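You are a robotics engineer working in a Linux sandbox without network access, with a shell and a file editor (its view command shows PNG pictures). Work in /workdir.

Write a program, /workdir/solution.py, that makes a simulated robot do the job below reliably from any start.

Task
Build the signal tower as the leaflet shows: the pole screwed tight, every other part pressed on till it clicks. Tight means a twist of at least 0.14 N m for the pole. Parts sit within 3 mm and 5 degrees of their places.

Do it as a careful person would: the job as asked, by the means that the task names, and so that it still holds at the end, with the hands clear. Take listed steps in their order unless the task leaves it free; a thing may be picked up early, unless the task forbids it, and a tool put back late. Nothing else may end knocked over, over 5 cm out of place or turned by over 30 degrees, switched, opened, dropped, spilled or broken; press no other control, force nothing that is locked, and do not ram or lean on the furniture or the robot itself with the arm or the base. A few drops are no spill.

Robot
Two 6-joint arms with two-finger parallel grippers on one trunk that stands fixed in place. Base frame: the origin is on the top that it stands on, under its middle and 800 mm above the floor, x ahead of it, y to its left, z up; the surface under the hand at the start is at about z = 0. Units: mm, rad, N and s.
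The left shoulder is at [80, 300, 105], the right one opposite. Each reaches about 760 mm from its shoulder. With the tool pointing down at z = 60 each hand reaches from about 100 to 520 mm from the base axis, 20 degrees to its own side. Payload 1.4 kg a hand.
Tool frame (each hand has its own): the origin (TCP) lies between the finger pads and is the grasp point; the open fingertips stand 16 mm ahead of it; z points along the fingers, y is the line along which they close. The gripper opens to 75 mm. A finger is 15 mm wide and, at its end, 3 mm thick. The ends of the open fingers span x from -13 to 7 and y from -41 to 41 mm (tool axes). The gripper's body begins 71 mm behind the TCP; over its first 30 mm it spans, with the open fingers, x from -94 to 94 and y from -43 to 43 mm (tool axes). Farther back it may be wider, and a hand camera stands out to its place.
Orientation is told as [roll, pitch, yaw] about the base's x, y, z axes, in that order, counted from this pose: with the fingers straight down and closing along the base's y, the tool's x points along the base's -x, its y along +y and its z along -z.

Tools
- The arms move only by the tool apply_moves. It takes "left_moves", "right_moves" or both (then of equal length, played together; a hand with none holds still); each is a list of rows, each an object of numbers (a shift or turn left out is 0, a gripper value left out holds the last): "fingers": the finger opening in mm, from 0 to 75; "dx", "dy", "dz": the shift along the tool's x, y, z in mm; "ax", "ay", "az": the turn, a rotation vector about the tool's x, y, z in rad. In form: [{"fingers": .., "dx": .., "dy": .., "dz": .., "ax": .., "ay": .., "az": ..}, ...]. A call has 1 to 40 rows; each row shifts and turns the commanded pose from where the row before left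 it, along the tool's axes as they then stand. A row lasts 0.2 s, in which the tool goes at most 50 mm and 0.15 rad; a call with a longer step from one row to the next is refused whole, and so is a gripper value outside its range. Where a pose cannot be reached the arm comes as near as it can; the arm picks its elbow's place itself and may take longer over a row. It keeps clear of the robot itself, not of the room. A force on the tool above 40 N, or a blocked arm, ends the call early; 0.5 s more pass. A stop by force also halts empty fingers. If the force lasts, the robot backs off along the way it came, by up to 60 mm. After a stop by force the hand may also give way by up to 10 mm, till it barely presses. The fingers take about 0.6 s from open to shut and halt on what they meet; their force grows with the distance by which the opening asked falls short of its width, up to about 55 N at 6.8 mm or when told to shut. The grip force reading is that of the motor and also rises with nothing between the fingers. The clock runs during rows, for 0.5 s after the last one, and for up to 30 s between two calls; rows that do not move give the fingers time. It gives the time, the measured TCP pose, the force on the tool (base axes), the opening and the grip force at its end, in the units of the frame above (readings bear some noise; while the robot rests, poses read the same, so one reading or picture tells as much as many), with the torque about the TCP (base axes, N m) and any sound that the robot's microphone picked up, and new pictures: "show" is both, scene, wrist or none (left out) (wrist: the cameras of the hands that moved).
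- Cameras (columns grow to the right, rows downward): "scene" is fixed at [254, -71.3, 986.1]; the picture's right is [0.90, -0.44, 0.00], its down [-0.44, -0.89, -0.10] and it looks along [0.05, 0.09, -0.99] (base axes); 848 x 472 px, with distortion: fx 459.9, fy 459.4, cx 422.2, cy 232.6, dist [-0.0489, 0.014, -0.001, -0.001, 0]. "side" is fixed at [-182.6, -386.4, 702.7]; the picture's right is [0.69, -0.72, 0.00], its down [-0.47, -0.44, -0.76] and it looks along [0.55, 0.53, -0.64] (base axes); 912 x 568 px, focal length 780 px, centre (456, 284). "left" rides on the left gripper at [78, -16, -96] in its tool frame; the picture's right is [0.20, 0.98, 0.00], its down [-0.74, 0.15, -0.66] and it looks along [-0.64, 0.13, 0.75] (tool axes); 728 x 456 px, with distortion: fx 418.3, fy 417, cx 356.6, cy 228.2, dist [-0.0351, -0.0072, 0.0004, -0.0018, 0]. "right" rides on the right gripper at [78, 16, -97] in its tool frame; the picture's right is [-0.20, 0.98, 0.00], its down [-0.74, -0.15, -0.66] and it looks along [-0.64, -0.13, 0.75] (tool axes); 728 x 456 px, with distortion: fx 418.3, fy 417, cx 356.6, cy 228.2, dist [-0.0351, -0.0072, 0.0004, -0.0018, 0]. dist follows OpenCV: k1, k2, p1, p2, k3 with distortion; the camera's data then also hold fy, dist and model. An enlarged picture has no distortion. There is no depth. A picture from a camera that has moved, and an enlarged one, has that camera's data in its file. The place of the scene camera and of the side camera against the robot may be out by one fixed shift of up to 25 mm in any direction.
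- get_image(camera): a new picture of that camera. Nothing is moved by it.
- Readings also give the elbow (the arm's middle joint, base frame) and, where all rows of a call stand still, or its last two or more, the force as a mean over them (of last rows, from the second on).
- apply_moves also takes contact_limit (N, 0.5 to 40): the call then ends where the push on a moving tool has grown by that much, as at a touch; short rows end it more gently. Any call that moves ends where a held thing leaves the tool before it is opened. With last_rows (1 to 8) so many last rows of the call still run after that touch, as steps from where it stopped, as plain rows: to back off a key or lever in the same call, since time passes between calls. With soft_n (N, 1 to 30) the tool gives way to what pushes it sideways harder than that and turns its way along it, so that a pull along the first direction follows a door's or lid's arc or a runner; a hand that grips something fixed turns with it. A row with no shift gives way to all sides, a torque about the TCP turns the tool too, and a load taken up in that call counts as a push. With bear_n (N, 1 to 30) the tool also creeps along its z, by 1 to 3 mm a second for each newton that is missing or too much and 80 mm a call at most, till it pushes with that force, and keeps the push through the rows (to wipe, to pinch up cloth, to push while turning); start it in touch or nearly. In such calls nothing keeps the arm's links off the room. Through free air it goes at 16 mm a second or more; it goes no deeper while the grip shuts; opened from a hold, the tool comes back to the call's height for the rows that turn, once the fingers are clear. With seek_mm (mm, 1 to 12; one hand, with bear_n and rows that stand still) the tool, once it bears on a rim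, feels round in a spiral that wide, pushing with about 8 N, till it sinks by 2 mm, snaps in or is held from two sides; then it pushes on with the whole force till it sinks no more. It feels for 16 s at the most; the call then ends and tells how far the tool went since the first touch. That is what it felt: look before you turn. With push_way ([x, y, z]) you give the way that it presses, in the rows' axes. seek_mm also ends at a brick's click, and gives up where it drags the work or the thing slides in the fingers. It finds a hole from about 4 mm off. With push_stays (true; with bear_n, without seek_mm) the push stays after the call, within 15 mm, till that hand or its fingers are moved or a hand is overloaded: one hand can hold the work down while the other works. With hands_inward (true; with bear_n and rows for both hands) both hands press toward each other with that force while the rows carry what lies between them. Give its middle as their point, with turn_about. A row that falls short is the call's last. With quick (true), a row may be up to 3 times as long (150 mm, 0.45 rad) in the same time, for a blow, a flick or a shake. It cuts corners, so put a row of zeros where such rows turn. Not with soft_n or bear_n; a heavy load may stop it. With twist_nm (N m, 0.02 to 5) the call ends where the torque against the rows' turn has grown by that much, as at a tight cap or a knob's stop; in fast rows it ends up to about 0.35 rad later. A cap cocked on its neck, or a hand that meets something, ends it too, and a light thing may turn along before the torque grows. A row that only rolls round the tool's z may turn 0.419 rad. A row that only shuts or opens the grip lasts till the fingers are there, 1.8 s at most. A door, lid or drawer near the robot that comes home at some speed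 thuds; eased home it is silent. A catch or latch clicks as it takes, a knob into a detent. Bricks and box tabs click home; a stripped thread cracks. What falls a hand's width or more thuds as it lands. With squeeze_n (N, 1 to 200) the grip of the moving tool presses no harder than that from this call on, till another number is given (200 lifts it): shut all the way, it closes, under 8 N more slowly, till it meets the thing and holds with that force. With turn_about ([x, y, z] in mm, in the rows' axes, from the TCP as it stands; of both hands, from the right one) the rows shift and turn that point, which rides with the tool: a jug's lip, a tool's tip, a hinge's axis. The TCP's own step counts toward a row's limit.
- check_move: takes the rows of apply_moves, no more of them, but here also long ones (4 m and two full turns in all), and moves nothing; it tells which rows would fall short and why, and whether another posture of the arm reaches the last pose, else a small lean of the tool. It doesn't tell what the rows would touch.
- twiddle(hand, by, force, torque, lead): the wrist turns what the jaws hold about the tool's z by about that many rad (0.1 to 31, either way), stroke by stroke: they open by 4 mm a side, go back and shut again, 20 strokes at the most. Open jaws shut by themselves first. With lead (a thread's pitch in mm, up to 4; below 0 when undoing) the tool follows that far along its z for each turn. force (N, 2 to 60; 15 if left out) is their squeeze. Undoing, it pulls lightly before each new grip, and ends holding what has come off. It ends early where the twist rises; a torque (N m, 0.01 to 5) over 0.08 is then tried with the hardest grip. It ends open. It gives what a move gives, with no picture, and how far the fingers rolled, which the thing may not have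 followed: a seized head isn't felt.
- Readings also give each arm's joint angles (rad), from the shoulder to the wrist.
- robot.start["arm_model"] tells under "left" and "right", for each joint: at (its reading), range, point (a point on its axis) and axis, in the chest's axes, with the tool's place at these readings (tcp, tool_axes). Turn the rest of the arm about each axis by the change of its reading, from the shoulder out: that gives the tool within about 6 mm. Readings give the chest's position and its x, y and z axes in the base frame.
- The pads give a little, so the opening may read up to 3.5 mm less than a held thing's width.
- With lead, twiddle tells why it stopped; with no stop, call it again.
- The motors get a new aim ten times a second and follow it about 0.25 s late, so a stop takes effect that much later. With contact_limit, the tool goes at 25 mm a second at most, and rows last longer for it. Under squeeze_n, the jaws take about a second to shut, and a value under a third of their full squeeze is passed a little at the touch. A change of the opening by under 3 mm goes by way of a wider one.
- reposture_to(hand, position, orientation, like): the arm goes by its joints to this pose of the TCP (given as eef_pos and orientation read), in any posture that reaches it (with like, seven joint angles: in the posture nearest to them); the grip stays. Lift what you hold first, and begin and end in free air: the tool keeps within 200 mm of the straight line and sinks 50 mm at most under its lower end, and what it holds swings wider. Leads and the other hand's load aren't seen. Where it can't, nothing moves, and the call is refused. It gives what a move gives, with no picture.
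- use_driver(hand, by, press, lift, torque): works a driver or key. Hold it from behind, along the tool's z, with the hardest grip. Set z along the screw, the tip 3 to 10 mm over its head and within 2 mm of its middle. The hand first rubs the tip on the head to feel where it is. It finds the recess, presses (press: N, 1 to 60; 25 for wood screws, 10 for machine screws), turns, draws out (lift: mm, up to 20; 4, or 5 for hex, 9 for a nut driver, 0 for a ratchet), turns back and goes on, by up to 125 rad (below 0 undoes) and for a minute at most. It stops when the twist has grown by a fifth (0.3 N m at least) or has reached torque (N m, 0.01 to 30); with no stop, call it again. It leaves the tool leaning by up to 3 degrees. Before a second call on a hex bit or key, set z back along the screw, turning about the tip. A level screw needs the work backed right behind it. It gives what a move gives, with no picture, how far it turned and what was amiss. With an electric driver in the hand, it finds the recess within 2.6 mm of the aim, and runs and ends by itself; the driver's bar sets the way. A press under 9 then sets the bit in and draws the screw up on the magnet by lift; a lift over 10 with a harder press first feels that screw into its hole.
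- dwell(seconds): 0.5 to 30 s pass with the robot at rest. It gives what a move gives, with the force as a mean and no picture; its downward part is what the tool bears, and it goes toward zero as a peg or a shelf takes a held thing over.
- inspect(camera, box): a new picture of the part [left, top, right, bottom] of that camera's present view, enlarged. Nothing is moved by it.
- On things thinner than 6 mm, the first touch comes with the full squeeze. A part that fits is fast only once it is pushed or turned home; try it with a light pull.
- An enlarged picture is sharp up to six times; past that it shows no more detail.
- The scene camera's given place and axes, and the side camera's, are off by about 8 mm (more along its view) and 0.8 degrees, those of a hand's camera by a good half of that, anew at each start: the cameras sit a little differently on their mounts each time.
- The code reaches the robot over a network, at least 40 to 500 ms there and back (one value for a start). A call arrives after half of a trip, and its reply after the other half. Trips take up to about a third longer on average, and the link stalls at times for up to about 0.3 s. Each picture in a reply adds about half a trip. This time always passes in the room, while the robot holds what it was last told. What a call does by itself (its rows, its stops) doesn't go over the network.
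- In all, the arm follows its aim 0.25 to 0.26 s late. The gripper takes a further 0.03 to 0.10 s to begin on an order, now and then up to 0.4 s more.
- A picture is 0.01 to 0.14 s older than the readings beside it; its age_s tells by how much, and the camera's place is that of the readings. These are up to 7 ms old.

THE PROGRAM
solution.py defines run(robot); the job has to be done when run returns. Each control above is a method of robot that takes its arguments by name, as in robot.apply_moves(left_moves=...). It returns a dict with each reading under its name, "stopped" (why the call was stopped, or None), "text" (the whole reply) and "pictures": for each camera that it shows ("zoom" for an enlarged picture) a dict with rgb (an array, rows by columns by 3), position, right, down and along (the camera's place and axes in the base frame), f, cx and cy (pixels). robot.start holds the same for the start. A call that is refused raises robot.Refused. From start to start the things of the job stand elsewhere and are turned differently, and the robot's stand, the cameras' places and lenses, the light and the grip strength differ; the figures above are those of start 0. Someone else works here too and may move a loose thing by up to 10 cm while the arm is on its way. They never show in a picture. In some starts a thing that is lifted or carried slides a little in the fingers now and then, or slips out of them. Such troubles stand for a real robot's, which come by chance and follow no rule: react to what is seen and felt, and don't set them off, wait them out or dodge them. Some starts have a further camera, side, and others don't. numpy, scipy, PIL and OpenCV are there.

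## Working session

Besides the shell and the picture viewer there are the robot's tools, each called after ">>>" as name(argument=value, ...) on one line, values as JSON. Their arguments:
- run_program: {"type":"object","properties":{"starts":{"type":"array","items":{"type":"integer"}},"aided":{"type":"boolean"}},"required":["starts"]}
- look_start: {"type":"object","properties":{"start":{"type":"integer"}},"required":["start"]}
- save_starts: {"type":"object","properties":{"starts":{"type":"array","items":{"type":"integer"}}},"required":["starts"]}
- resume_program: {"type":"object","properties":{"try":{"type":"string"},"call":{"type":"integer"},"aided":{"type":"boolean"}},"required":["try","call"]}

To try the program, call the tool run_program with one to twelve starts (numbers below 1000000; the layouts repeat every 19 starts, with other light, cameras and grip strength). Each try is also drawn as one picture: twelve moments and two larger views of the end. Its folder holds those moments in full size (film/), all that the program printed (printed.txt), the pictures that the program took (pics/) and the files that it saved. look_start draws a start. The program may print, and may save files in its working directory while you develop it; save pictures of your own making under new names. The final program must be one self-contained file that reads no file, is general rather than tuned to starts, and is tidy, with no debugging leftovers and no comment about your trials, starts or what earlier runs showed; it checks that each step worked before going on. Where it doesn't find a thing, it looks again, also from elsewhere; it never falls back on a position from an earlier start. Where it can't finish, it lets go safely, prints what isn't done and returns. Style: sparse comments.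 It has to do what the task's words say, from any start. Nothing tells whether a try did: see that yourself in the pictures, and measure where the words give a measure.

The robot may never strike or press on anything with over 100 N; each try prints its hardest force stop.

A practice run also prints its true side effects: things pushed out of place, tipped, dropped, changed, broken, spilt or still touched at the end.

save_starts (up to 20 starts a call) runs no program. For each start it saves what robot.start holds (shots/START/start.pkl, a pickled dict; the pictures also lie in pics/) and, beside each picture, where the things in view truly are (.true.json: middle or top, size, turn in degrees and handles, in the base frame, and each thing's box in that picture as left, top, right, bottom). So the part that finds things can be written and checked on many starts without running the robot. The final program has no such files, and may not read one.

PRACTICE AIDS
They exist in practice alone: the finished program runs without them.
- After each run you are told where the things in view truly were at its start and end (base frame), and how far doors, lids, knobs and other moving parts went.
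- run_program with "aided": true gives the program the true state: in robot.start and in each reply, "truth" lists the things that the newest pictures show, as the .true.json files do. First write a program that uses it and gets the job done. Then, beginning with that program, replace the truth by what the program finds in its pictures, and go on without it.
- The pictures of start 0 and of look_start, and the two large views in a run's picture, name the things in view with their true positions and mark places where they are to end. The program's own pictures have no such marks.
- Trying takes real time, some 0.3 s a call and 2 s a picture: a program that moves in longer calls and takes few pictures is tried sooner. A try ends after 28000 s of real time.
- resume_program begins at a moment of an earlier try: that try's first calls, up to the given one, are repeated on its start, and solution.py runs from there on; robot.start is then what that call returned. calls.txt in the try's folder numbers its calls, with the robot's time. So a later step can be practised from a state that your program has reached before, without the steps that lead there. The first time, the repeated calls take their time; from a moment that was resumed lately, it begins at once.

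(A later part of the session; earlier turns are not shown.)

```bash
cd /workdir && sed -n 420,860p solution.py
```

```text
        out = heading(bearing((view.t - pose.p) @ F) + np.arange(-1.3, 1.3, step / shape.radius)) @ F.T
        X, T = np.vstack([X, pose.at(15.5) + shape.radius * out]), np.vstack([T, np.cross(pose.axis, out)])
    return X, *view.trace(X, T), faces


def likeness(view, part, pose, colours=1.):
    """How well the picture shows that part in that pose, up to 1; with colours=0, by its edges alone."""
    X, u, n, faces = sketch(view, part, pose, max(.7, 3 / view.scale(pose.p)))
    seen = view.sees(X)
    if seen.sum() < max(12, .3 * len(X)):
        return 0.
    score = np.mean([(sample(view.grain, u + s * n) * doubled(n)).sum(1) for s in (-.5, .5)], 0)[seen].mean()
    shortfall = sum(max(weight, 0) - weight * sample(view.tint(colour), at).mean() for colour, weight, at in faces)
    return score - colours * shortfall


def slide(view, part, poses, radius, level=False, peaks=1):
    """Slides the sketch of each pose over the picture by up to radius mm. Gives (match, pose), best first."""
    shape = part.shape
    middle = poses[0].at(shape.height / 2)
    if (middle - view.t) @ view.R[:, 2] < 60:
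        return [(0., pose) for pose in poses]
    zoom = min(1., 1.2 / view.scale(middle))
    k = zoom * view.scale(middle)
    m, pad = int(radius * k) + 1, int(k * (np.hypot(shape.radius, shape.height / 2) * 1.5 + 20))
    corner = view.project(middle) - (m + pad) / zoom
    colours = [part.colour, "brass"] if part.colour == "black" else [part.colour]
    patch = np.dstack([cv2.warpAffine(layer, np.c_[np.eye(2), -corner], (int(2 * (m + pad) / zoom),) * 2)
                       for layer in (view.grain, *map(view.tint, colours))])
    patch = cv2.GaussianBlur(cv2.resize(patch, (2 * (m + pad),) * 2, interpolation=cv2.INTER_AREA), (0, 0), .7 * k)
    found = []
    for pose in poses:
        _, u, n, faces = sketch(view, part, pose, 1.5)
        marks = [(u, slice(2), doubled(n))]
        marks += [(at, 2 + colours.index(colour), weight / 2) for colour, weight, at in faces if colour in colours]
        stencil = np.zeros((2 * pad, 2 * pad, patch.shape[2]), np.float32)
        for at, layer, value in marks:
            column, row = np.clip(np.round((at - corner + .5) * zoom - .5).astype(int) - m, 0, 2 * pad - 1).T
            np.add.at(stencil[..., layer], (row, column), value / len(at))
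        x, y, w, h = cv2.boundingRect(np.uint8(stencil.any(2)))
        match = cv2.matchTemplate(patch[y:y + h + 2 * m, x:x + w + 2 * m], stencil[y:y + h, x:x + w], cv2.TM_CCORR)
        match -= sum(max(weight, 0) / 2 for _, weight, _ in faces)
        middle = pose.at(shape.height / 2)
        for _ in range(peaks):
            _, best, _, at = cv2.minMaxLoc(match)
            cv2.circle(match, at, int(k * shape.radius), -9, -1)
            shift = view.R[:, :2] @ (np.array(at) - m) / zoom / view.scale(middle)
            if level:
                shift = view.on_level(view.project(middle + shift), middle[2]) - middle
            found.append((best, Pose(pose.p + shift, pose.axis)))
    return sorted(found, key=FIRST, reverse=True)


def polish(view, part, starts, **prior):
    """Fits from each start, then from starts around the best pose until that stays the best. Gives (likeness, pose)."""
    random, half = np.random.default_rng(0), part.shape.height / 2
    starts, score, pose, stale = list(starts), -np.inf, None, 0
    while starts or stale < (4 if score > .7 else 9):
        if not starts:
            size, sight = 1 + stale % 3, unit(pose.at(half) - view.t)
            axis = rot(.035 * size * random.normal(size=3)) @ pose.axis
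            shift = size * (.5 * random.normal(size=3) + 2 * random.normal() * sight)
            starts = [Pose(pose.at(half) + shift - half * axis, axis)]
            stale += 1
        other = fit(view, part.shape, starts.pop(0), **prior)
        merit = likeness(view, part, other, 0)
        if merit > score + .005:
            score, pose, stale = merit, other, 0
    return score, pose


def refind(view, part, pose, radius, depths=(0.,), tip=False, **prior):
    """Finds a part that is within radius mm of pose and turned about alike, or tipped a bit. Gives (likeness, pose)."""
    sight = unit(pose.p - view.t)
    starts = slide(view, part, [Pose(pose.p + d * sight, pose.axis) for d in depths], radius)
    return polish(view, part, [pose] + [climb(view, part, start) if tip else start for _, start in starts[:2]], **prior)


def find_seated(view, part, seat):
    """Finds a part of the tower. Gives (likeness, pose). Its distance is the least sure, so several are tried."""
    def near(spot):
        prior = Pose(np.r_[spot[:2], seat.p[2]], UP)
        return refind(view, part, prior, 20, prior=prior, spread=(15, 15, 1.5), tilt_spread=.5)

    first, away = near(seat.p), unit((seat.p - view.t) * [1, 1, 0])
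    return max([first] + [near(first[1].p + step * away) for step in (-8, 8)], key=FIRST)


def find_hold(view, part, hold):
    """A held part's pose, from a view in the tool's frame. It can only have slid or turned along the pads."""
    half = part.shape.height / 2
    middle, axis = hold.at(half) * [1, 0, 1], unit(hold.axis * [1, 0, 1])
    hold = Pose(middle - half * axis, axis)
    score, found = refind(view, part, hold, 6, prior=hold, spread=(3, .7, 3), tilt_spread=(.5, 8.))
    sight = unit((middle - view.t) * [1, 0, 1])
    slid = [Pose(middle + depth * sight - half * turned, turned)
            for depth in range(-8, 25, 8) for turned in about(1, np.radians(np.arange(-40, 41, 10))) @ axis]
    starts = [start for _, start in slide(view, part, slid, 24)[:3]]
    if length(starts[0].at(half) - found.at(half)) > 5 or degrees_between(starts[0].axis, found.axis) > 8:
        slid_score, slid = polish(view, part, starts, prior=hold, spread=(20, .7, 20), tilt_spread=(.5, 25.))
        score, found = max((score, found), (slid_score - .06, slid), key=FIRST)
    axis = unit(found.axis * [1, 0, 1])
    return Pose(found.at(half) - half * axis, axis) if score > .4 else hold


def resting_height(shape, axis):
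    """The height of a part's middle over what it rests on."""
    return abs(axis[2]) * shape.height / 2 + length(axis[:2]) * shape.radius


def resting(shape, spot, tilts):
    """Poses with the part's middle over a spot, tipped by these angles in all directions."""
    poses = []
    for tilt in np.radians(tilts):
        count = max(1, round(np.sin(tilt) * (14 + shape.height / 4)))
        axes = np.sin(tilt) * heading(np.arange(count) * 2 * np.pi / count) + np.cos(tilt) * UP
        poses += [Pose(spot + resting_height(shape, axis) * UP - shape.height / 2 * axis, axis) for axis in axes]
    return poses


def climb(view, part, pose):
    """Tips a pose and moves it along the line of sight for as long as its sketch gets better."""
    half, turn = part.shape.height / 2, .17
    for _ in range(7):
        middle = pose.at(half)
        axes = rot(turn * heading(np.arange(0, 6.2, 1.05)) @ frame_of(pose.axis).T) @ pose.axis
        nearer = [Pose(pose.p + k * turn * (view.t - middle), pose.axis) for k in (0, -.2, .2)]
        best = slide(view, part, nearer + [Pose(middle - half * axis, axis) for axis in axes], 4)[0][1]
        if best.axis is pose.axis and abs((best.p - pose.p) @ view.R[:, 2]) < .1:
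            turn /= 2
        pose = best
        if turn < .04:
            break
    return pose


def search(view, part, spots, radius, tilts, count, close=False):
    """Looks for a part within radius of spots on the table. Gives (likeness, pose), best first."""
    shape, starts, chosen = part.shape, [], []
    for spot in spots:
        starts += slide(view, part, resting(shape, spot, tilts), radius, level=True, peaks=1 + (radius > 30))
    for _, start in sorted(starts, key=lambda s: -s[0] - .05 * s[1].axis[2]):
        near = [c for c in chosen if np.linalg.norm(c.at(shape.height / 2) - start.at(shape.height / 2)) < 15]
        if len(chosen) < count and len(near) < 4:
            chosen += [start] * all(degrees_between(c.axis, start.axis) > 20 for c in near)
    if close:
        chosen += [climb(view, part, start) for start in chosen]
    poses = [fit(view, shape, start, spread=(10, 10, 6), tilt_spread=1. if part is BASE else 15.) for start in chosen]
    return sorted(((likeness(view, part, pose) + .04 * pose.axis[2], pose) for pose in poses), key=FIRST, reverse=True)


def search_close(view, part, guess):
    """The likeliest poses of a part in a close view, however it is turned; the best one also end for end."""
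    height, middle = part.shape.height, guess.at(part.shape.height / 2)
    spot = middle - resting_height(part.shape, guess.axis) * UP
    found = search(view, part, [spot], 32, (0, 20, 45, 70, 90, 180), 5, close=True)
    found = [pose for _, pose in found[:4] if length((pose.at(height / 2) - middle) / [70, 70, 30]) < 1]
    starts = [start for pose in found[:1] for start in (pose, Pose(pose.at(height), -pose.axis))]
    return [refind(view, part, guess, 25, tip=True)[1]] + [polish(view, part, [start])[1] for start in starts] + found[1:]


def compare(views, part, pose):
    """Keeps a pose's axis and fits its place in each view. Gives the mean likeness, and the pose that suits all views."""
    def refit(view):
        starts = pose, slide(view, part, [pose], 10)[0][1]
        fits = [fit(view, part.shape, start, spread=(8, 8, 8), tilt_spread=.5) for start in starts]
        return max(((likeness(view, part, other), other.at(half)) for other in fits), key=FIRST)

    half = part.shape.height / 2
    scores, middles = zip(*map(refit, views))
    sights = [unit(middle - view.t) for view, middle in zip(views, middles)]
    weights = [np.eye(3) - .9 * np.outer(sight, sight) for sight in sights]
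    middle = np.linalg.solve(sum(weights), sum(weight @ middle for weight, middle in zip(weights, middles)))
    return np.mean(scores), Pose(middle - half * pose.axis, pose.axis)


def search_all(view, part, thorough=False):
    """Looks for a part on all of the table that a picture shows."""
    shape = part.shape
    if part.colour in HUES:
        _, _, stats, middles = cv2.connectedComponentsWithStats(np.uint8(view.tint(part.colour) > .5))
        spots = view.on_level(middles[1:], 6 + shape.height / 2)
        areas = stats[1:, cv2.CC_STAT_AREA] / np.array([view.scale(spot) for spot in spots]) ** 2
        spots, radius = spots[(areas > .7 * shape.radius ** 2) & (areas < 16 * shape.radius ** 2)], shape.radius + 2
    else:
        spots, radius = np.transpose(grid(*(np.arange(low + 75, high, 150) for low, high in AREA.T), [0])), 77
    spots[:, 2] = 0 if part is BASE else 6
    tilts = (0,) if part is BASE else (0, 30, 90, 180) if thorough else (0, 20) if part.colour == "black" else (0, 90)
    return search(view, part, spots[view.holds(view.project(spots), -60)], radius, tilts, 12)


def find_tips(views, t, R, opening):
    """The point between the fingertips in the frame of a hand's camera, which sits at about t, R in the tool's frame."""
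    blend = np.uint8(np.mean([view.rgb for view in views], 0))
    view = View(dict(rgb=blend, f=views[0].f[0], fy=views[0].f[1], cx=views[0].c[0], cy=views[0].c[1]), t, R)
    share = np.linspace(.1, .9, 10)[:, None, None]
    X = (PAD_EDGE[:-1] + share * np.diff(PAD_EDGE, axis=0)).reshape(-1, 3) + [0, opening / 2, 0]
    X, T = np.vstack([X, X * [1, -1, 1]]), np.tile(np.diff(PAD_EDGE, axis=0), (2 * len(share), 1))
    found = []
    for shift in np.transpose(grid(range(-8, 9, 4), range(-8, 9, 4), range(-16, 17, 8))) @ R.T:
        for px in (8, 5, 3, 2, 1.5, 1.5):
            u, n = view.trace(X + shift, unit(T))
            off, strength = view.snap(u, n, px)
            shift = shift + robust_step(view.pull(X + shift, n), off, strength, px, np.eye(3) / 100, -shift)
        found.append((np.mean(strength / (strength + .2) * (abs(off) < .8)), (TIP + shift - t) @ R))
    return max(found, key=FIRST)[1]


def find_screws(view, foot):
    """The foot's middle and axes in the camera's frame, by the dark sockets of its screws; None unless all four show."""
    x, y = np.meshgrid(*[np.arange(-58, 58, .25)] * 2)
    u = view.project(foot.at(SCREWS[0, 2]) + np.dstack([x, y]) @ frame_of(foot.axis)[:, :2].T)
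    flat = sample(view.tone.mean(2), u)
    ring = np.min([ndimage.shift(flat, 11 * way[:2], order=0) for way in heading(np.arange(0, 6.2, .52))], 0)
    depth = cv2.GaussianBlur(ring - flat, (0, 0), 2) * (abs(np.hypot(x, y) - SCREWS[0, 0]) < 11)
    spots = {}
    for _ in SCREWS:
        at = np.unravel_index(depth.argmax(), depth.shape)
        if depth[at] < .5:
            return None
        distance = np.hypot(x - x[at], y - y[at])
        dark = np.maximum(flat[at] + .8 * depth[at] - flat, 0) * (distance < 2.6)
        spots[np.arctan2(y[at], x[at])] = np.average(u.reshape(-1, 2), 0, np.minimum(dark, .5 * dark.max()).ravel())
        depth[distance < 40] = 0
    rays = (np.array([spots[angle] for angle in sorted(spots)]) - view.c) / view.f
    _, turn, p = cv2.solvePnP(SCREWS, rays, np.eye(3), None)
    p, R = p.ravel(), rot(turn.ravel())
    X = p + SCREWS @ R.T
    return (p, R) if abs(X[:, :2] - rays * X[:, 2:]).max() < .2 else None


# ---------------------------------------------------------------- arms

# How far an arm may differ from its data: joint offsets, base shift, the camera's shift and turn, and its focal length.
ARM_SPREAD = np.array([.01, .005, .008, .035, .04, .035, 1.5, 1.5, 1.5, 3, 3, 7, .005, .005, .005, .004])


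class Arm:
    """An arm with its calibration. Poses and joint angles are the true ones, unless they are called read."""
    FRICTION = np.array([.005, .010, .012, .009, .006, .006])
    STIFFNESS = np.array([80., 80, 80, 10, 10, 10])

    def __init__(self, robot, name):
        self.robot, self.name = robot, name
        start = robot.start
        self.side = 1 if name == "left" else -1
        points = np.array(start["arm_model"][name]["point"]) + start["chest position"]
        self.nominal = Chain(np.array([*points[0, :2], points[1, 2]]))
        self.parked = np.array([self.side * 1.55, -.25, 1.75, .9, 0, 0])
        self.take(start)
        self.aim, self.grip, self.held, self.latched = self.read.copy(), 75., None, False
        self.plain = start["pictures"][name]
        p, R = self.nominal.pose(self.read)
        t, C = camera_pose(self.plain)
        self.mount = (t - p) @ R, R.T @ C
        self.lever = self.nominal.jacobian(self.read, p)[:3]
        self.adjust(np.zeros(len(ARM_SPREAD)))

    def adjust(self, errors):
        """Takes on a calibration. The readings tend to be true at the start pose, so the base moves against the offsets."""
        self.offsets, shift, self.mount_error, stretch = np.split(errors, [6, 9, 15])
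        self.chain = Chain(self.nominal.base + shift - .8 * self.lever @ self.offsets)
        self.zoom = 1 + stretch[0]

    def take(self, reply):
        R = Rotation.from_euler("xyz", reply[self.name + "_orientation"]).as_matrix() @ DOWN
        self.read = self.nominal.joints(np.array(reply[self.name + "_eef_pos"]), R)
        self.opening = reply[self.name + "_opening"]
        self.reply = reply
        for sound in re.findall("snap|click|pop", "".join(re.findall("heard:.*", reply["text"]))):
            self.latched = sound != "pop"

    @property
    def q(self):
        return self.read + self.offsets

    def pose(self, q=None):
        return self.chain.pose(self.q if q is None else q)

    def joints(self, p, R):
        return self.chain.joints(p, R)

    def is_parked(self):
        return abs(self.read - self.parked).max() < .1

    def room(self, q):
        """The distance to the nearest joint limit; negative where q can't be had."""
        both = np.stack([q, q - self.offsets])
        return np.nan_to_num(np.minimum(both - Chain.LOW, Chain.HIGH - both).min((0, -1)), nan=-1)

    def grips(self, width):
        return -5 < self.opening - width < 2.5

    def camera(self, q):
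        p, R = self.pose(q)
        C = R @ self.mount[1]
        return p + R @ self.mount[0] + C @ self.mount_error[:3], C @ rot(self.mount_error[3:])

    def eye(self, q, picture=None):
        """The hand's camera in a posture, with a picture if there is one."""
        (p, R), opening = self.pose(q), self.opening
        fingers = [lambda X: in_fingers((X - p) @ R, opening, 1.5)]
        eye = View(picture, *self.camera(q), fingers) if picture else Eye(self.plain, *self.camera(q), fingers)
        eye.f = eye.f * self.zoom
        return eye

    def look(self, at=None, half=None):
        """A picture of the hand's camera; with at, enlarged to about half mm around that point."""
        if at is None:
            return self.eye(self.q, self.robot.get_image(camera=self.name)["pictures"][self.name])
        eye = self.eye(self.q)
        reach = eye.size * np.clip(half * eye.scale(at) / eye.size[1], .09, .49)
        u = np.clip(eye.project(at), reach, eye.size - reach)
        box = np.r_[u - reach, u + reach].round().tolist()
        return self.eye(self.q, self.robot.inspect(camera=self.name, box=box)["pictures"]["zoom"])

    def between(self, a, b, step):
        """Postures from a (left out) to b, no more than a row apart."""
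        p, R = self.nominal.pose(np.linspace(a, b, 9))
        rows = max(length(np.diff(p, axis=0)).max() / step, length(rotvec(R[:-1].transpose(0, 2, 1) @ R[1:])).max() / .135)
        return list(np.linspace(a, b, int(8 * rows) + 2)[1:])

    def rows(self, aims):
        p, R = self.nominal.pose(aims)
        steps = np.c_[np.einsum("nij,ni->nj", R[:-1], np.diff(p, axis=0)), rotvec(R[:-1].transpose(0, 2, 1) @ R[1:])]
        rows = [dict(zip(("dx", "dy", "dz", "ax", "ay", "az"), row.tolist())) for row in steps]
        rows[0]["fingers"] = float(self.grip)
        return {self.name + "_moves": rows}

    def aims(self, stations, step):
        """What to tell the arm, row by row, for it to pass through these postures."""
        if np.isnan(stations).any():
            raise Setback("a pose is out of reach")
        path = [self.aim]
        for q in stations:
            path += self.between(path[-1], np.clip(q - self.offsets, Chain.LOW + .004, Chain.HIGH - .004), step)

    def allows(self, stations):
        """Whether the robot, which keeps clear of itself, would go through these postures."""
        if np.isnan(stations).any():
            return False
        path = self.aims(stations, 40.)
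        path = path[np.linspace(0, len(path) - 1, min(len(path), 41)).round().astype(int)]
        return "fall short" not in self.robot.check_move(**self.rows(path))["text"]

    def play(self, stations, fingers=None, step=40., **options):
        """Moves through postures, with one row for each that is near."""
        self.grip = self.grip if fingers is None else fingers
        path = self.aims([*stations, stations[-1]], step)
        for first in range(1, len(path), 40):
            aims = path[first - 1:first + 40]
            self.take(self.robot.apply_moves(**self.rows(aims), **options))
            self.aim = aims[-1]
            if self.reply["stopped"] or "out of reach" in self.reply["text"]:
                self.aim = self.read.copy()
                raise Setback(self.reply["stopped"] or "a pose is out of reach")

    def fingers(self, opening, **options):
        self.play([self.aim + self.offsets] * 3, opening, **options)

    def synchronise(self):
        """Rows are relative, and stops lose count of them: this tells the arm its aim outright."""
        p, R = self.nominal.pose(self.aim)
        angles, like = Rotation.from_matrix(R @ DOWN).as_euler("xyz"), list(self.reply[self.name + "_joint angles"])
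        self.take(self.robot.reposture_to(hand=self.name, position=p.tolist(), orientation=angles.tolist(), like=like))

    def led(self, p, R, step):
        """Aims along the straight way to a pose; each joint is led by as much as friction holds it back."""
        p0, R0 = self.pose()
        s = np.linspace(0, 1, int(length(p - p0) / step) + 2)[1:, None]
        way = self.joints(p0 + s * (p - p0), R0 @ rot(s * rotvec(R0.T @ R)))
        return way + self.FRICTION * np.tanh((way - self.q) / .002)

    def glide(self, p, R, within=np.inf, step=6.):
        """A short, exact move. Gives the miss."""
        for _ in range(3):
            self.play(self.led(p, R, step))
            miss = length(p - self.pose()[0])
            if miss < within:
                break
        return miss

    def loaded(self, q, point, force):
        """The aim with which the soft joints, held in posture q, push with a force at a point."""
        return q + force @ self.chain.jacobian(q, point)[:3] / 1000 / self.STIFFNESS


def calibrate(arms, sightings, tips):
    """Adjusts the arms so that all sightings agree on the foot. Gives the foot's place, and the worst miss.

    sightings holds (arm, read joints, the foot's middle and axes in the camera's frame), tips each arm's fingertips in it.
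    """
    def feet():
        return [(t + C @ (p * [1, 1, arm.zoom]), C @ R)
                for arm, read, p, R in sightings for t, C in [arm.camera(read + arm.offsets)]]

    def misses(x):
        out = [x[3:]]
        for arm, tip, errors in zip(arms, tips, x[3:].reshape(len(arms), -1)):
            arm.adjust(errors * ARM_SPREAD)
            t, C = arm.mount
            out.append((t + C @ (arm.mount_error[:3] + rot(arm.mount_error[3:]) @ (tip * [1, 1, arm.zoom])) - TIP) / .6)
        for p, R in feet():
            out += [(p - [*x[:2], 0]) / 1.2, np.r_[R[:2, 2], np.sin(4 * (bearing(R[:, 0]) - x[2])) / 4] / .005]
        return np.concatenate(out)

    p, R = feet()[0]
    x = least_squares(misses, np.r_[p[:2], bearing(R[:, 0]), np.zeros(len(ARM_SPREAD) * len(arms))]).x
    misses(x)
    foot = np.r_[x[:2], 0]
    return foot, max(length(p - foot) for p, _ in feet())


# ---------------------------------------------------------------- the table from above

AREA = np.array([[40., -380], [640, 520]])
BOARD_TOP, RACK_TOP, CLUTTER_TOP = 12., 24., 75.
LEAFLET_SIZE, LEAFLET_LEAN = np.array([420., 297]), np.radians(64)


def top_view(robot, scale=1.25):
    """Enlarged pictures of the scene camera, joined into one that looks straight down with x up and y to the left."""
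    plain = robot.get_image(camera="scene")["pictures"]["scene"]
    whole = View(plain, *camera_pose(plain))
    x, y = np.meshgrid(*(np.arange(high, low, -1 / scale) for low, high in AREA.T), indexing="ij")
    X = np.dstack([x, y, 0 * x])
    u = whole.project(X)
    shown, coarse = whole.holds(u, 1), sample(whole.rgb, u)
    low, high = u[shown].min(0), u[shown].max(0)
    counts = np.ceil((high - low) / whole.size / whole.scale(X[shown].mean(0)) * scale - .15).astype(int)
    total, weight = coarse * 1e-3, np.full(x.shape + (1,), 1e-3)
    for corner in np.transpose(grid(*map(range, counts))):
        box = np.clip(low + (high - low) / counts * [corner, corner + 1] + [[-8], [8]], 0, whole.size)
        picture = robot.inspect(camera="scene", box=box.round().ravel().tolist())["pictures"]["zoom"]
        tile = Eye(picture, *camera_pose(picture))
        u = tile.project(X)
        depth = np.clip(np.minimum(u, tile.size - 1 - u).min(-1) - 2, 0, 40) * shown
        if depth.any():
            fine = sample(picture["rgb"], u)
            gain = np.median((coarse[depth > 0] + 1.) / (fine[depth > 0] + 1.), 0)
```

```bash
cd /workdir && sed -n 860,1290p solution.py
```

```text
            gain = np.median((coarse[depth > 0] + 1.) / (fine[depth > 0] + 1.), 0)
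            total, weight = total + fine * gain * depth[..., None] ** 2, weight + depth[..., None] ** 2
    cy, cx = (AREA[1] - whole.t[:2]) * scale
    picture = dict(rgb=np.clip(total / weight, 0, 255).astype(np.uint8), f=scale * whole.t[2], cx=cx, cy=cy)
    return View(picture, whole.t, np.array([[0., -1, 0], [-1, 0, 0], [0, 0, -1]]))


def leaflet_frame(yaw):
    """Axes along the leaflet's lower edge, up its face, and into it."""
    return about(2, yaw) @ about(1, np.pi / 2 - LEAFLET_LEAN) @ np.array([[0., 0, 1], [1, 0, 0], [0, 1, 0]])


def find_leaflet(view):
    """The middle of the leaflet's lower edge and its yaw: where white paper begins along three sides."""
    paper, half = view.tone.min(2), LEAFLET_SIZE[0] / 2
    rim = np.array([(s, 0, 0, 1) for s in np.linspace(-half, half, 41)]
                   + [(side * half, up, -side, 0) for side in (1, -1) for up in range(10, 130, 12)])
    best = np.array([520., 50, 0])
    for reach, step, depth in (((110, 150, .06), (3, 6, .02), 3.5), ((4, 10, .02), (1, 2, .005), 1.5)):
        x, y, yaw = grid(*(middle + np.arange(-far, far * 1.01, by) for middle, far, by in zip(best, reach, step)))
        axes = leaflet_frame(yaw)[..., :2].transpose(0, 2, 1)
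        inner, outer = (sample(paper, view.project(np.c_[x, y, 0 * x][:, None] + (rim[:, :2] + d * rim[:, 2:]) @ axes))
                        for d in (depth, -depth))
        best = np.c_[x, y, yaw][np.clip(inner - outer, -.5, 3).mean(1).argmax()]
    return np.array([*best[:2], 0]), best[2]


def find_layers(view, things):
    """(height, distance map) for the blue boards, for what is fixed on them, and for clutter."""
    def flat(image, height):
        x, y = np.meshgrid(*(np.arange(low, high) for low, high in AREA.T), indexing="ij")
        return sample(np.float32(image), view.project(np.dstack([x, y, 0 * x + height])))

    def blobs(mask, size):
        return cv2.morphologyEx(np.uint8(mask), cv2.MORPH_OPEN, np.ones((size, size)))

    free = np.ones(view.rgb.shape[:2], np.uint8)
    for shape, pose in things:
        hull = cv2.convexHull(np.int32(view.project(view.outline(shape, pose, 3.)[0])))
        cv2.polylines(cv2.fillPoly(free, [hull], 0), [hull], True, 0, 9)
    blue = cv2.morphologyEx(blobs(flat(view.tint("blue"), BOARD_TOP) > .7, 15), cv2.MORPH_CLOSE, np.ones((45, 45)))
    boards = np.zeros_like(blue)
    for contour in cv2.findContours(blue, cv2.RETR_EXTERNAL, cv2.CHAIN_APPROX_SIMPLE)[0]:
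        if cv2.contourArea(contour) > 6000:
            cv2.fillPoly(boards, [np.int32(cv2.boxPoints(cv2.minAreaRect(contour)))], 1)
    racks = blobs(cv2.erode(boards, np.ones((7, 7))) * flat(free * (view.tint("blue") < .3), RACK_TOP - 3) > .5, 6)
    sharp = view.grain * free[..., None] * view.contrast / (view.contrast + .1)
    texture = cv2.GaussianBlur(length(sharp), (0, 0), 10) - length(cv2.GaussianBlur(sharp, (0, 0), 10))
    clutter = blobs(flat(texture, BOARD_TOP) * (1 - boards) > .2, 20)
    return [(height, cv2.distanceTransform(1 - mask, cv2.DIST_L2, 5) - cv2.distanceTransform(mask, cv2.DIST_L2, 5))
            for height, mask in ((BOARD_TOP, boards), (RACK_TOP, racks), (RACK_TOP, clutter))]


def outside(*excess):
    """Signed distance to a box, from how far a point lies beyond each pair of its faces."""
    return np.sqrt(sum(np.maximum(e, 0) ** 2 for e in excess)) + np.minimum(np.maximum.reduce(excess), 0)


def cylinder(X, pose, radius, height):
    d = X - pose.p
    h = d @ pose.axis
    return outside(np.sqrt(np.maximum(np.einsum("...i,...i", d, d) - h * h, 0)) - radius, abs(h - height / 2) - height / 2)


class World:
    """What stands on the table. The tower is kept in the base frame, all else on the scene camera's map of it."""

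    def __init__(self, arms):
        self.fixtures = [(Pose(np.zeros(3), UP), 65, 900)]
        self.fixtures += [(Pose(arm.chain.base * [1, 1, 0], UP), 40, 150) for arm in arms]
        self.parked = {arm.side: Pose(shoulder, unit(elbow - shoulder))
                       for arm in arms for shoulder, elbow, *_ in [arm.chain.links(arm.parked)]}
        self.leaflet, self.layers = (np.array([470., 50, 0]), 0.), []
        self.leads, self.misses, self.latest, self.earlier = {}, [], None, None
        self.foot, self.built = None, [BASE]
        self.pairs, self.gain, self.shift = [], 1 + 0j, 0j

    def real(self, X):
        w = self.gain * (X[..., 0] + 1j * X[..., 1]) + self.shift
        return np.stack([w.real, w.imag, X[..., 2]], -1)

    def mapped(self, X):
        w = (X[..., 0] + 1j * X[..., 1] - self.shift) / self.gain
        return np.stack([w.real, w.imag, X[..., 2]], -1)

    def register(self, mapped, real):
        """Ties the map to the base frame by one more point, unless the thing there has moved meanwhile."""
        a, b = complex(*mapped[:2]), complex(*real[:2])
        if self.pairs and abs(self.gain * a + self.shift - b) > 6 + .05 * min(abs(a - known) for known, _ in self.pairs):
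            return
        self.pairs.append((a, b))
        da, db = (np.array(self.pairs) - np.mean(self.pairs, 0)).T
        self.gain = (db @ da.conj() + 1e4) / (da @ da.conj() + 1e4)
        self.shift = b - self.gain * a

    def confirm(self, part, pose):
        """A part is where its lead said. The top view's other edges are kept, to tell what is new should it get lost."""
        middle = self.leads[part][1].at(part.shape.height / 2)
        self.register(middle, pose.at(part.shape.height / 2))
        self.earlier = cv2.circle(self.latest.grain.copy(), np.int32(self.latest.project(middle)).tolist(), 45, 0, -1)

    def seat(self, part):
        return Pose(self.foot + part.seat * UP, UP)

    def tower(self):
        return [] if self.foot is None else [(part.shape, self.seat(part)) for part in self.built]

    def loose(self, without=None):
        return [(part.shape, pose) for part, (_, pose) in self.leads.items() if part not in [without, *self.built]]

    def behind_leaflet(self, X):
        s, u, n = np.moveaxis((X - self.leaflet[0]) @ leaflet_frame(self.leaflet[1]), -1, 0)
        return outside(abs(s) - LEAFLET_SIZE[0] / 2, u - LEAFLET_SIZE[1], -n)

    def away(self, X):
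        """For each layer: its height, and how far beside it these points of the map are."""
        cell = np.clip(X[..., :2] - AREA[0], 0, AREA[1] - AREA[0] - 1).astype(int)
        return [(height, distances[cell[..., 0], cell[..., 1]]) for height, distances in self.layers]

    def update(self, view, parts):
        """Takes in a top view. Parts that no longer show where they did are looked for anew."""
        tower = [(shape, Pose(self.mapped(pose.p), UP)) for shape, pose in self.tower()]
        view.blockers = [solid(shape, pose, 3.) for shape, pose in tower[1:]]
        self.leaflet = find_leaflet(view)
        for part in [BASE, *parts]:
            score, pose = self.leads.get(part, (0, None))
            gone = pose is None or (likeness(view, part, pose) < score - .2 and view.share_seen(part.shape, pose) > .9)
            if gone or part is BASE:
                self.leads.pop(part, None)
                self.leads.update(self.best_lead(view, part))
        if BASE in self.leads:
            foot = self.real(self.leads[BASE][1].p) * [1, 1, 0]
            if self.foot is None or length(foot - self.foot) > 10:
                self.foot = foot
        self.layers = find_layers(view, tower + [(part.shape, pose) for part, (_, pose) in self.leads.items()])
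        self.latest = view
        if self.earlier is None:
            self.earlier = view.grain

    def best_lead(self, view, part):
        """Edges that were there before the part got lost count less, and so do spots where it was sought in vain."""
        misses, half = [spot for missed, spot in self.misses if missed is part], part.shape.height / 2
        fresh, ranked, lost = copy(view), [], self.earlier is not None and part is not BASE
        if lost:
            fresh.grain = view.grain - .5 * self.earlier
        for _, pose in search_all(fresh, part, thorough=lost):
            level = resting_height(part.shape, pose.axis) + (0 if part is BASE else BOARD_TOP / 2)
            middle = view.on_level(view.project(pose.at(half)), level)
            if self.behind_leaflet(middle) > 0 and likeness(view, part, pose) > .15:
                doubt = .3 * sum(length(middle - spot) < 20 for spot in misses)
                ranked.append((likeness(fresh, part, pose) - doubt, Pose(middle - half * pose.axis, pose.axis)))
        if not ranked:
            return {}
        pose = max(ranked, key=FIRST)[1]
        return {part: (likeness(view, part, pose), pose)}

    def gap(self, X, without=None):
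        """Distance from points to the nearest obstacle other than the table."""
        M = self.mapped(X)
        gaps = [cylinder(X, *fixture) for fixture in self.fixtures] + [self.behind_leaflet(M)]
        gaps += [cylinder(X, pose, *bulk) for shape, pose in self.tower() for bulk in shape.bulk]
        gaps += [cylinder(M - BOARD_TOP / 2 * UP, pose, *shape.bulk[0]) for shape, pose in self.loose(without)]
        layers = [outside(away, X[..., 2] - height) for height, away in self.away(M)]
        return np.min(gaps + layers[:2] + [np.maximum(unsure, 2.5) for unsure in layers[2:]], 0)


# ---------------------------------------------------------------- paths and grasps

# Balls that fill a finger (x, z, radius) and the rest of the left hand (x, y, z, radius), in the tool's frame.
FINGER_BALLS = np.array([(5, 14.5, 1.5), (0, 14.5, 1.5), (-5, 14.5, 1.5), (4, 7, 3), (-3, 7, 3), (-10, 7, 3),
                         (3, -2, 4.5), (-6, -2, 4.5), (-15, -2, 4.5), (2, -14, 7), (-12, -14, 7), (-25, -14, 7),
                         (0, -28, 10), (-18, -28, 10), (-36, -28, 10), (-2, -44, 14), (-28, -44, 14), (-54, -44, 14),
                         (-8, -60, 14), (-45, -60, 14), (-80, -60, 14)])
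HAND_BALLS = np.array([(-44, 15, -98, 32), (-44, -15, -98, 32), (-5, 0, -98, 30), (-77, 18, -87, 20), (-77, -18, -87, 20),
                       (-44, 0, -135, 35), (35, -5, -120, 14), (60, -10, -118, 14), (88, -16, -107, 22)])
BASE_BOX = np.array([40, 104, 59])
# Where a part's axis may cross the pads (x, z, cost), and at which of its heights.
PAD_POINTS = np.array([(0, 5, 0), (0, 10, .8), (-2, 11.5, 1.5), (2, 11.5, 1.5)])
GRIP_HEIGHTS = {POLE: (28, 38, 16), TERMINAL: (17, 22), LAMP: (21, 24, 15), LENS: (23, 29), COVER: (10.5, 12.5, 5.5)}
BACK_OFF, HOPELESS, STROKE_STEP = 55., 60., 7.5


def place_balls(chain, q, centres, other):
    """Where the hand's balls and points on the links are, and how far from its own upper arm and the other one."""
    shoulder, elbow, wrist, cross, p, R = chain.links(q)
    hand, count = p[..., None, :] + centres @ np.swapaxes(R, -1, -2), centres.shape[-2]
    motor = cross + 55 * np.cross(heading(q[..., 0] + np.pi / 2), unit(wrist - cross))
    links = [motor, cross, *(elbow + k * (wrist - elbow) for k in np.linspace(0, 1, 5)), (shoulder + elbow) / 2]
    X = np.concatenate([hand, np.stack(links, -2)], -2)
    gap = np.minimum(cylinder(X, other, 38, Chain.UPPER + 60), length(X - other.p) - 60)
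    d, upper = hand - shoulder[..., None, :], unit(elbow - shoulder)[..., None, :]
    own = np.minimum(length(d - upper * np.clip((d * upper).sum(-1, keepdims=True), 0, Chain.UPPER)) - 32,
                     length(d + 12 * heading(q[..., :1]) + 8 * UP) - np.where(centres[..., 0] > 50, 51, 58))
    gap[..., :count] = np.minimum(gap[..., :count], own)
    return X, gap


def clearance(world, arm, q, opening, without=None):
    """For postures q: the gaps of the hand's, the load's and the links' balls to obstacles, and to the table.

    The robot keeps clear of itself, and of a box round each arm's base, by its readings. Those gaps count double.
    """
    x, z, r = FINGER_BALLS.T
    balls = [np.c_[x, side * r, z, r] for side in (1, -1)] + [HAND_BALLS * [1, arm.side, 1, 1]]
    if arm.held and arm.held[0] is not without:
        shape, hold = arm.held[0].shape, arm.held[1]
        balls += [[(*hold.at(h), shape.radius * 1.15) for h in shape.height * np.array([.3, .7])]]
    balls = np.vstack(balls)
    travel = np.outer(np.repeat([.5, -.5, 0], [len(r), len(r), len(balls) - 2 * len(r)]), [0, 1, 0])
    centres = balls[:, :3] + np.multiply.outer(opening, travel)
    X, gap = place_balls(arm.chain, q, centres, world.parked[-arm.side])
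    read, read_gap = place_balls(arm.nominal, q - arm.offsets, centres, world.parked[-arm.side])
    box = outside(*np.moveaxis(abs(abs(read) - abs(arm.nominal.base) * [1, 1, 0]) - BASE_BOX, -1, 0))
    radii = np.r_[balls[:, 3], [45] * (X.shape[-2] - len(balls))]
    return np.minimum(2 * (np.min([gap, read_gap, box], 0) - radii), world.gap(X, without) - radii), X[..., 2] - radii


def shifted(arm, q, shift):
    """The posture with the TCP shifted, and the tool leaning outward no more than it must; None if there is none."""
    p, R = arm.pose(q)
    options = arm.joints(p + shift, rot(np.outer(np.radians(np.arange(0, 60, 3)), heading(q[0] - np.pi / 2))) @ R)
    options = options[arm.room(options) > .03]
    return options[0] if len(options) else None


def route(world, arm, goal):
    """Stations to a posture that keep off what is known, and above what may not be."""
    def detours(q):
        vias = [shifted(arm, q, up * UP - back * heading(q[0])) for up, back in zip(*grid((0, 40, 85, 140, 220), (0, 100)))]
        return np.array([q] + [via for via in vias[1:] if via is not None])

    def cost(a, b):
        path = np.linspace(a, b, 18)
        gap, low = (d.min(-1) for d in clearance(world, arm, path, max(arm.opening, arm.grip)))
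        tip = np.gradient(arm.pose(path)[0], axis=0)
        way = length(tip) + 6 * length(b - a)
        return (way * (1 + (np.maximum(35 - gap, 0) / 5) ** 2 + 500 * (np.minimum(gap, low) < 2))
                + length(tip[..., :2]) * np.maximum(CLUTTER_TOP - low, 0) / 3).sum(0)

    first, last = detours(arm.q), detours(goal)
    total = cost(first[:1], first)[:, None] + cost(first[:, None], last[None]) + cost(last, last[:1])
    i, j = np.unravel_index(total.argmin(), total.shape)
    return ([first[i]] if i else []) + ([last[j]] if j else []) + [goal]


def viewpoints(world, arm, target, distances, without=None):
    """Postures from which the hand's camera sees a point above the fingers, and their lines of sight."""
    lean, side, roll, distance = grid(np.radians(np.arange(-5, 62, 8)), np.radians(np.arange(-45, 46, 15)),
                                      np.radians(np.arange(-90, 91, 22.5)), distances)
    R = about(2, bearing(target - arm.chain.base)) @ about(1, -lean) @ about(0, side) @ about(2, roll) @ DOWN
    sight = R @ arm.mount[1] @ unit(np.array([0, -.22, 1]))
    q = arm.joints(target - distance[:, None] * sight - R @ arm.mount[0], R)
    fine = arm.room(q) > .1
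    q, sight, distance = q[fine], sight[fine], distance[fine]
    gaps, heights = clearance(world, arm, q, 75.)
    ray = target - sight[:, None] * np.linspace(60, distance, 8).T[..., None]
    fine = (gaps.min(-1) > 25) & (heights.min(-1) > CLUTTER_TOP - 10) & (world.gap(ray, without).min(-1) > 12)
    return q[fine], sight[fine]


def in_the_way(world, arm, q, anchor):
    """What may hide a part of the tower from a posture: the parts over it, and the hand's load."""
    things = world.tower()[world.built.index(anchor) + 1:]
    if arm.held:
        things.append((arm.held[0].shape, arm.held[1].out_of(*arm.pose(q))))
    return [solid(*thing, 2.) for thing in things]


def lookout(world, arm, p, R, anchor, tried):
    """The posture nearest to a tool pose from which the hand's camera sees enough of a part of the tower."""
    along, across, up, tip = grid((0, -30, 30, -60, 60, -90, 90), (0, -40, 40), (0, 20, -20, -40), (0, -.25, .25, -.5, .5))
    shifts = np.c_[along, across, up] @ [unit(np.cross(R[:, 1], UP)), R[:, 1], UP]
    postures = arm.joints(p + shifts, R @ about(1, tip))
    costs = length(shifts) / 250 + abs(tip) + .1 * (up < 0) + sum(.3 * (length(p + shifts - spot) < 35) for spot in tried)
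    fine = arm.room(postures) > .02
    gaps = np.min(clearance(world, arm, postures[fine], arm.opening if arm.held else arm.grip), (0, 2))
    fine[fine] = gaps > np.where(up[fine] < 0, 12, 3)
    merits = np.full(len(costs), -np.inf)
    for n in np.flatnonzero(fine)[costs[fine].argsort()]:
        if .7 - costs[n] > merits.max():
            eye = arm.eye(postures[n])
            eye.blockers += in_the_way(world, arm, postures[n], anchor)
            merits[n] = np.interp(eye.share_seen(anchor.shape, world.seat(anchor)), [0, .45, .7], [-1, .45, .7]) - costs[n]
    return postures[merits.argmax()]


def endwise(hold):
    return abs(hold.axis[..., 1]) > .7


def span(part, hold):
    """A part's width between the pads."""
    return np.where(endwise(hold), part.shape.height, 2 * part.shape.radius)


def wide(part, hold):
    """The opening with which the fingers come down around a part."""
    return np.minimum(span(part, hold) + 15, 75)


def holds_of(part):
    """The ways to hold a part, as poses in the tool's frame, and what speaks against each.

    A slim part that has rolled against something can be taken by its ends.
    """
    shape = part.shape
    axes = [*about(1, -np.radians(np.arange(-170, 181, 10))) @ -UP] + [(0, 1, 0), (0, -1, 0)] * (shape in (LAMP, POLE))
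    n, point, height = grid(range(len(axes)), range(len(PAD_POINTS)), GRIP_HEIGHTS[shape])
    axis, (x, z, cost) = np.array(axes)[n], PAD_POINTS[point].T
    ends = abs(axis[:, 1])
    cost, height = cost + abs(height - height[0]) / 12 + 6 * ends, np.where(ends, shape.height / 2, height)
    return Pose(np.c_[x, 0 * x, z] - height[:, None] * axis, axis), cost


def tool_poses(pose, holds, turns):
    """Tool poses, by hold and by turn about the part's axis, that put the held part in a pose."""
    level = unit(np.cross(pose.axis, UP + [1e-3, 0, 0]))
    outer = np.array([np.cross(level, pose.axis), level, pose.axis]).T @ about(2, turns)
    across = unit(np.cross([1e-4, 1, 0], holds.axis))
    inner = np.stack([across, np.cross(holds.axis, across), holds.axis], -2).reshape(-1, 1, 3, 3)
    R = outer @ inner
    return pose.p - (R @ holds.p.reshape(-1, 1, 3, 1))[..., 0], R


def grasp_costs(world, arm, part, holds, p, R, rise, floor=0.):
    """How awkward and how tight each tool pose is, with room to back off and to lift by rise. Also gives the postures."""
    q = np.array([arm.joints(p + shift, R) for shift in (0, -BACK_OFF / 2 * R[..., 2], -BACK_OFF * R[..., 2], rise * UP)])
    room = arm.room(q).min(0)
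    fine, cost = room > .02, np.full(room.shape, np.inf)
    gaps, heights = clearance(world, arm, q[:, fine], np.ravel(wide(part, holds))[np.nonzero(fine)[0]], part)
    gaps = np.minimum(gaps, heights - floor)
    finger = np.interp(FINGER_BALLS[:, 1], [-40, 7], [14, 4])
    wanted = np.r_[finger, finger, [20] * (gaps.shape[-1] - 2 * len(finger))]
    cost[fine] = (3 * (np.maximum(1 - gaps / wanted, 0) ** 2).sum(-1).max(0) + 25 * (gaps.min((0, -1)) < -1)
                  + np.interp(room[fine], [.02, .06, .12, .2], [15, 2.5, .7, 0]) + .15 * (q[0, fine, 4:] ** 2).sum(-1))
    return cost, q[0]


def best_grasps(world, arm, part, pose, holds, step=15., rise=30., failed=()):
    """For each hold of a part in a pose: the least cost, and the posture that has it. Postures that failed cost more.

    The fingers keep above the part's lowest point, as it may look higher over the table than it is.
    """
    floor = np.clip(pose.at(part.shape.height / 2)[2] - resting_height(part.shape, pose.axis), 0, 20)
    p, R = tool_poses(pose, holds, np.radians(np.arange(0, 360, step)))
    cost, q = grasp_costs(world, arm, part, holds, p, R, rise, floor)
    cost += sum(12 * ramp(length(np.nan_to_num(q) - other), .6, .2) for other in failed)
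    return cost.min(1), q[np.arange(len(q)), cost.argmin(1)]


def rise_over_tower(world, part, but=None):
    """How far over its seat a part is when it clears the tower's top, parts of one shape left out."""
    return max(pose.p[2] + shape.height for shape, pose in world.tower() if shape is not but) - part.seat


def mounting_costs(world, arm, part, holds, step=15.):
    """Fingertips that reach lower than the part would land on the tower before it is home."""
    cost, q = best_grasps(world, arm, part, world.seat(part), holds, step, rise_over_tower(world, part) + 25)
    slant = np.degrees(np.arctan2(holds.axis[..., 0], -holds.axis[..., 2]))
    tips = np.minimum(*((([x, 0, FINGER_Z[-1]] - holds.p) * holds.axis).sum(-1) for x in (FINGER_EDGE, FINGER_X[-1])))
    return np.where((tips < .5) | endwise(holds), np.inf, cost + ((slant + 20) / 45) ** 2 + 2 * ramp(tips, 4.5, 1.5)), q


def stagings(world, part):
    """Poses in which a part could be put down on a free bit of the table."""
    spots = np.transpose(grid(np.arange(200, 421, 20.), np.arange(-160, 261, 20.), [0.]))
    room = np.min([world.gap(spots + z * UP, part) for z in (2, 40)], 0)
    tower = length(spots - world.foot)
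    merit = np.minimum(room, 70) + np.minimum(tower, 200) / 8 - length(spots - [300, 50, 0]) / 20
    poses = []
    for _ in range(2):
        spot = spots[merit.argmax()]
        merit[length(spots - spot) < 120] -= 100
        poses += [Pose(spot + resting_height(part.shape, axis) * UP - part.shape.height / 2 * axis, axis)
                  for axis in (UP, -UP, *heading(np.radians(np.arange(0, 360, 30))))]
    return poses


def plan_grasp(world, arms, part, pose, failed):
    """The best way to take a part to the tower: (arm, hold, posture, None), or with a pose to put it down in first."""
    holds, own = holds_of(part)
    picks = [best_grasps(world, arm, part, pose, holds, failed=failed) for arm in arms]
    picking = np.array([cost + own for cost, _ in picks])
    mounting = finishing = np.array([mounting_costs(world, arm, part, holds)[0] for arm in arms])
    plans = [(picking + mounting, None)]
    if plans[0][0].min() > 16:
        places = stagings(world, part)
        there = np.array([[best_grasps(world, arm, part, place, holds, 30. if place.axis[2] else 180.)[0] for arm in arms]
                          for place in places])
        tolls = np.array([8 + 8 * (part.shape is (LAMP if place.axis[2] else COVER)) for place in places])
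        for _ in range(2):
            staged = there + (tolls + (there + own + finishing).min((1, 2)))[:, None, None]
            finishing = np.minimum(mounting, staged.min(0))
        plans += zip(picking + staged, places)
    cost, staging = min(plans, key=lambda plan: plan[0].min())
    if cost.min() > 2 * HOPELESS:
        raise Setback("no hand can get at it")
    a, h = np.unravel_index(cost.argmin(), cost.shape)
    return arms[a], Pose(holds.p[h], holds.axis[h]), picks[a][1][h], staging


def plan_strokes(world, arms, pole):
    """The arm, and its tool poses from the start to the end of the longest clockwise stroke around the pole."""
    slant = np.radians(np.arange(-40, 41, 10))
    axis = np.c_[np.sin(slant), 0 * slant, -np.cos(slant)]
    holds = Pose([0, 0, 5] - 34 * axis, axis)
    p, R = tool_poses(pole, holds, -np.radians(np.arange(0, 720, STROKE_STEP)))
    strokes = []
    for arm in arms:
        cost, q = grasp_costs(world, arm, STACK[0], holds, p, R, 0.)
        steady = (np.maximum(cost[:, 1:], cost[:, :-1]) < 5) & (abs(np.diff(q, axis=1)).max(-1) < .3)
        for h, row in enumerate(steady):
            for stretch, in ndimage.find_objects(ndimage.label(row)[0]):
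                arc = slice(stretch.start, min(stretch.stop, stretch.start + 28) + 1)
                strokes.append((arc.stop - arc.start - 12 * abs(slant[h]), arm, p[h, arc], R[h, arc]))
    if not strokes:
        raise Setback("no hand has room to turn the pole")
    return max(strokes, key=FIRST)[1:]


# ---------------------------------------------------------------- the job

POLE_UNSCREWED, AROUND_POLE, TIGHT_TWIST = 5.3, 40., .2
PRESSES = (5, 9, 13, 18)
# By how much a held part's place on the tower lies nearer to the hand's camera, and higher, than it looks.
SIGHT_BIAS = {POLE: (1.5, 0), TERMINAL: (2., 1.3), LAMP: (.1, 0), LENS: (1.6, 0), COVER: (-1.3, -1.5)}
HOPS = np.vstack([np.zeros(3), 2.7 * heading(np.radians([0, 180, 60, 240, 120, 300])),
                  5 * heading(np.arange(10) * 1.9), np.zeros(3)])


class Builder:
```

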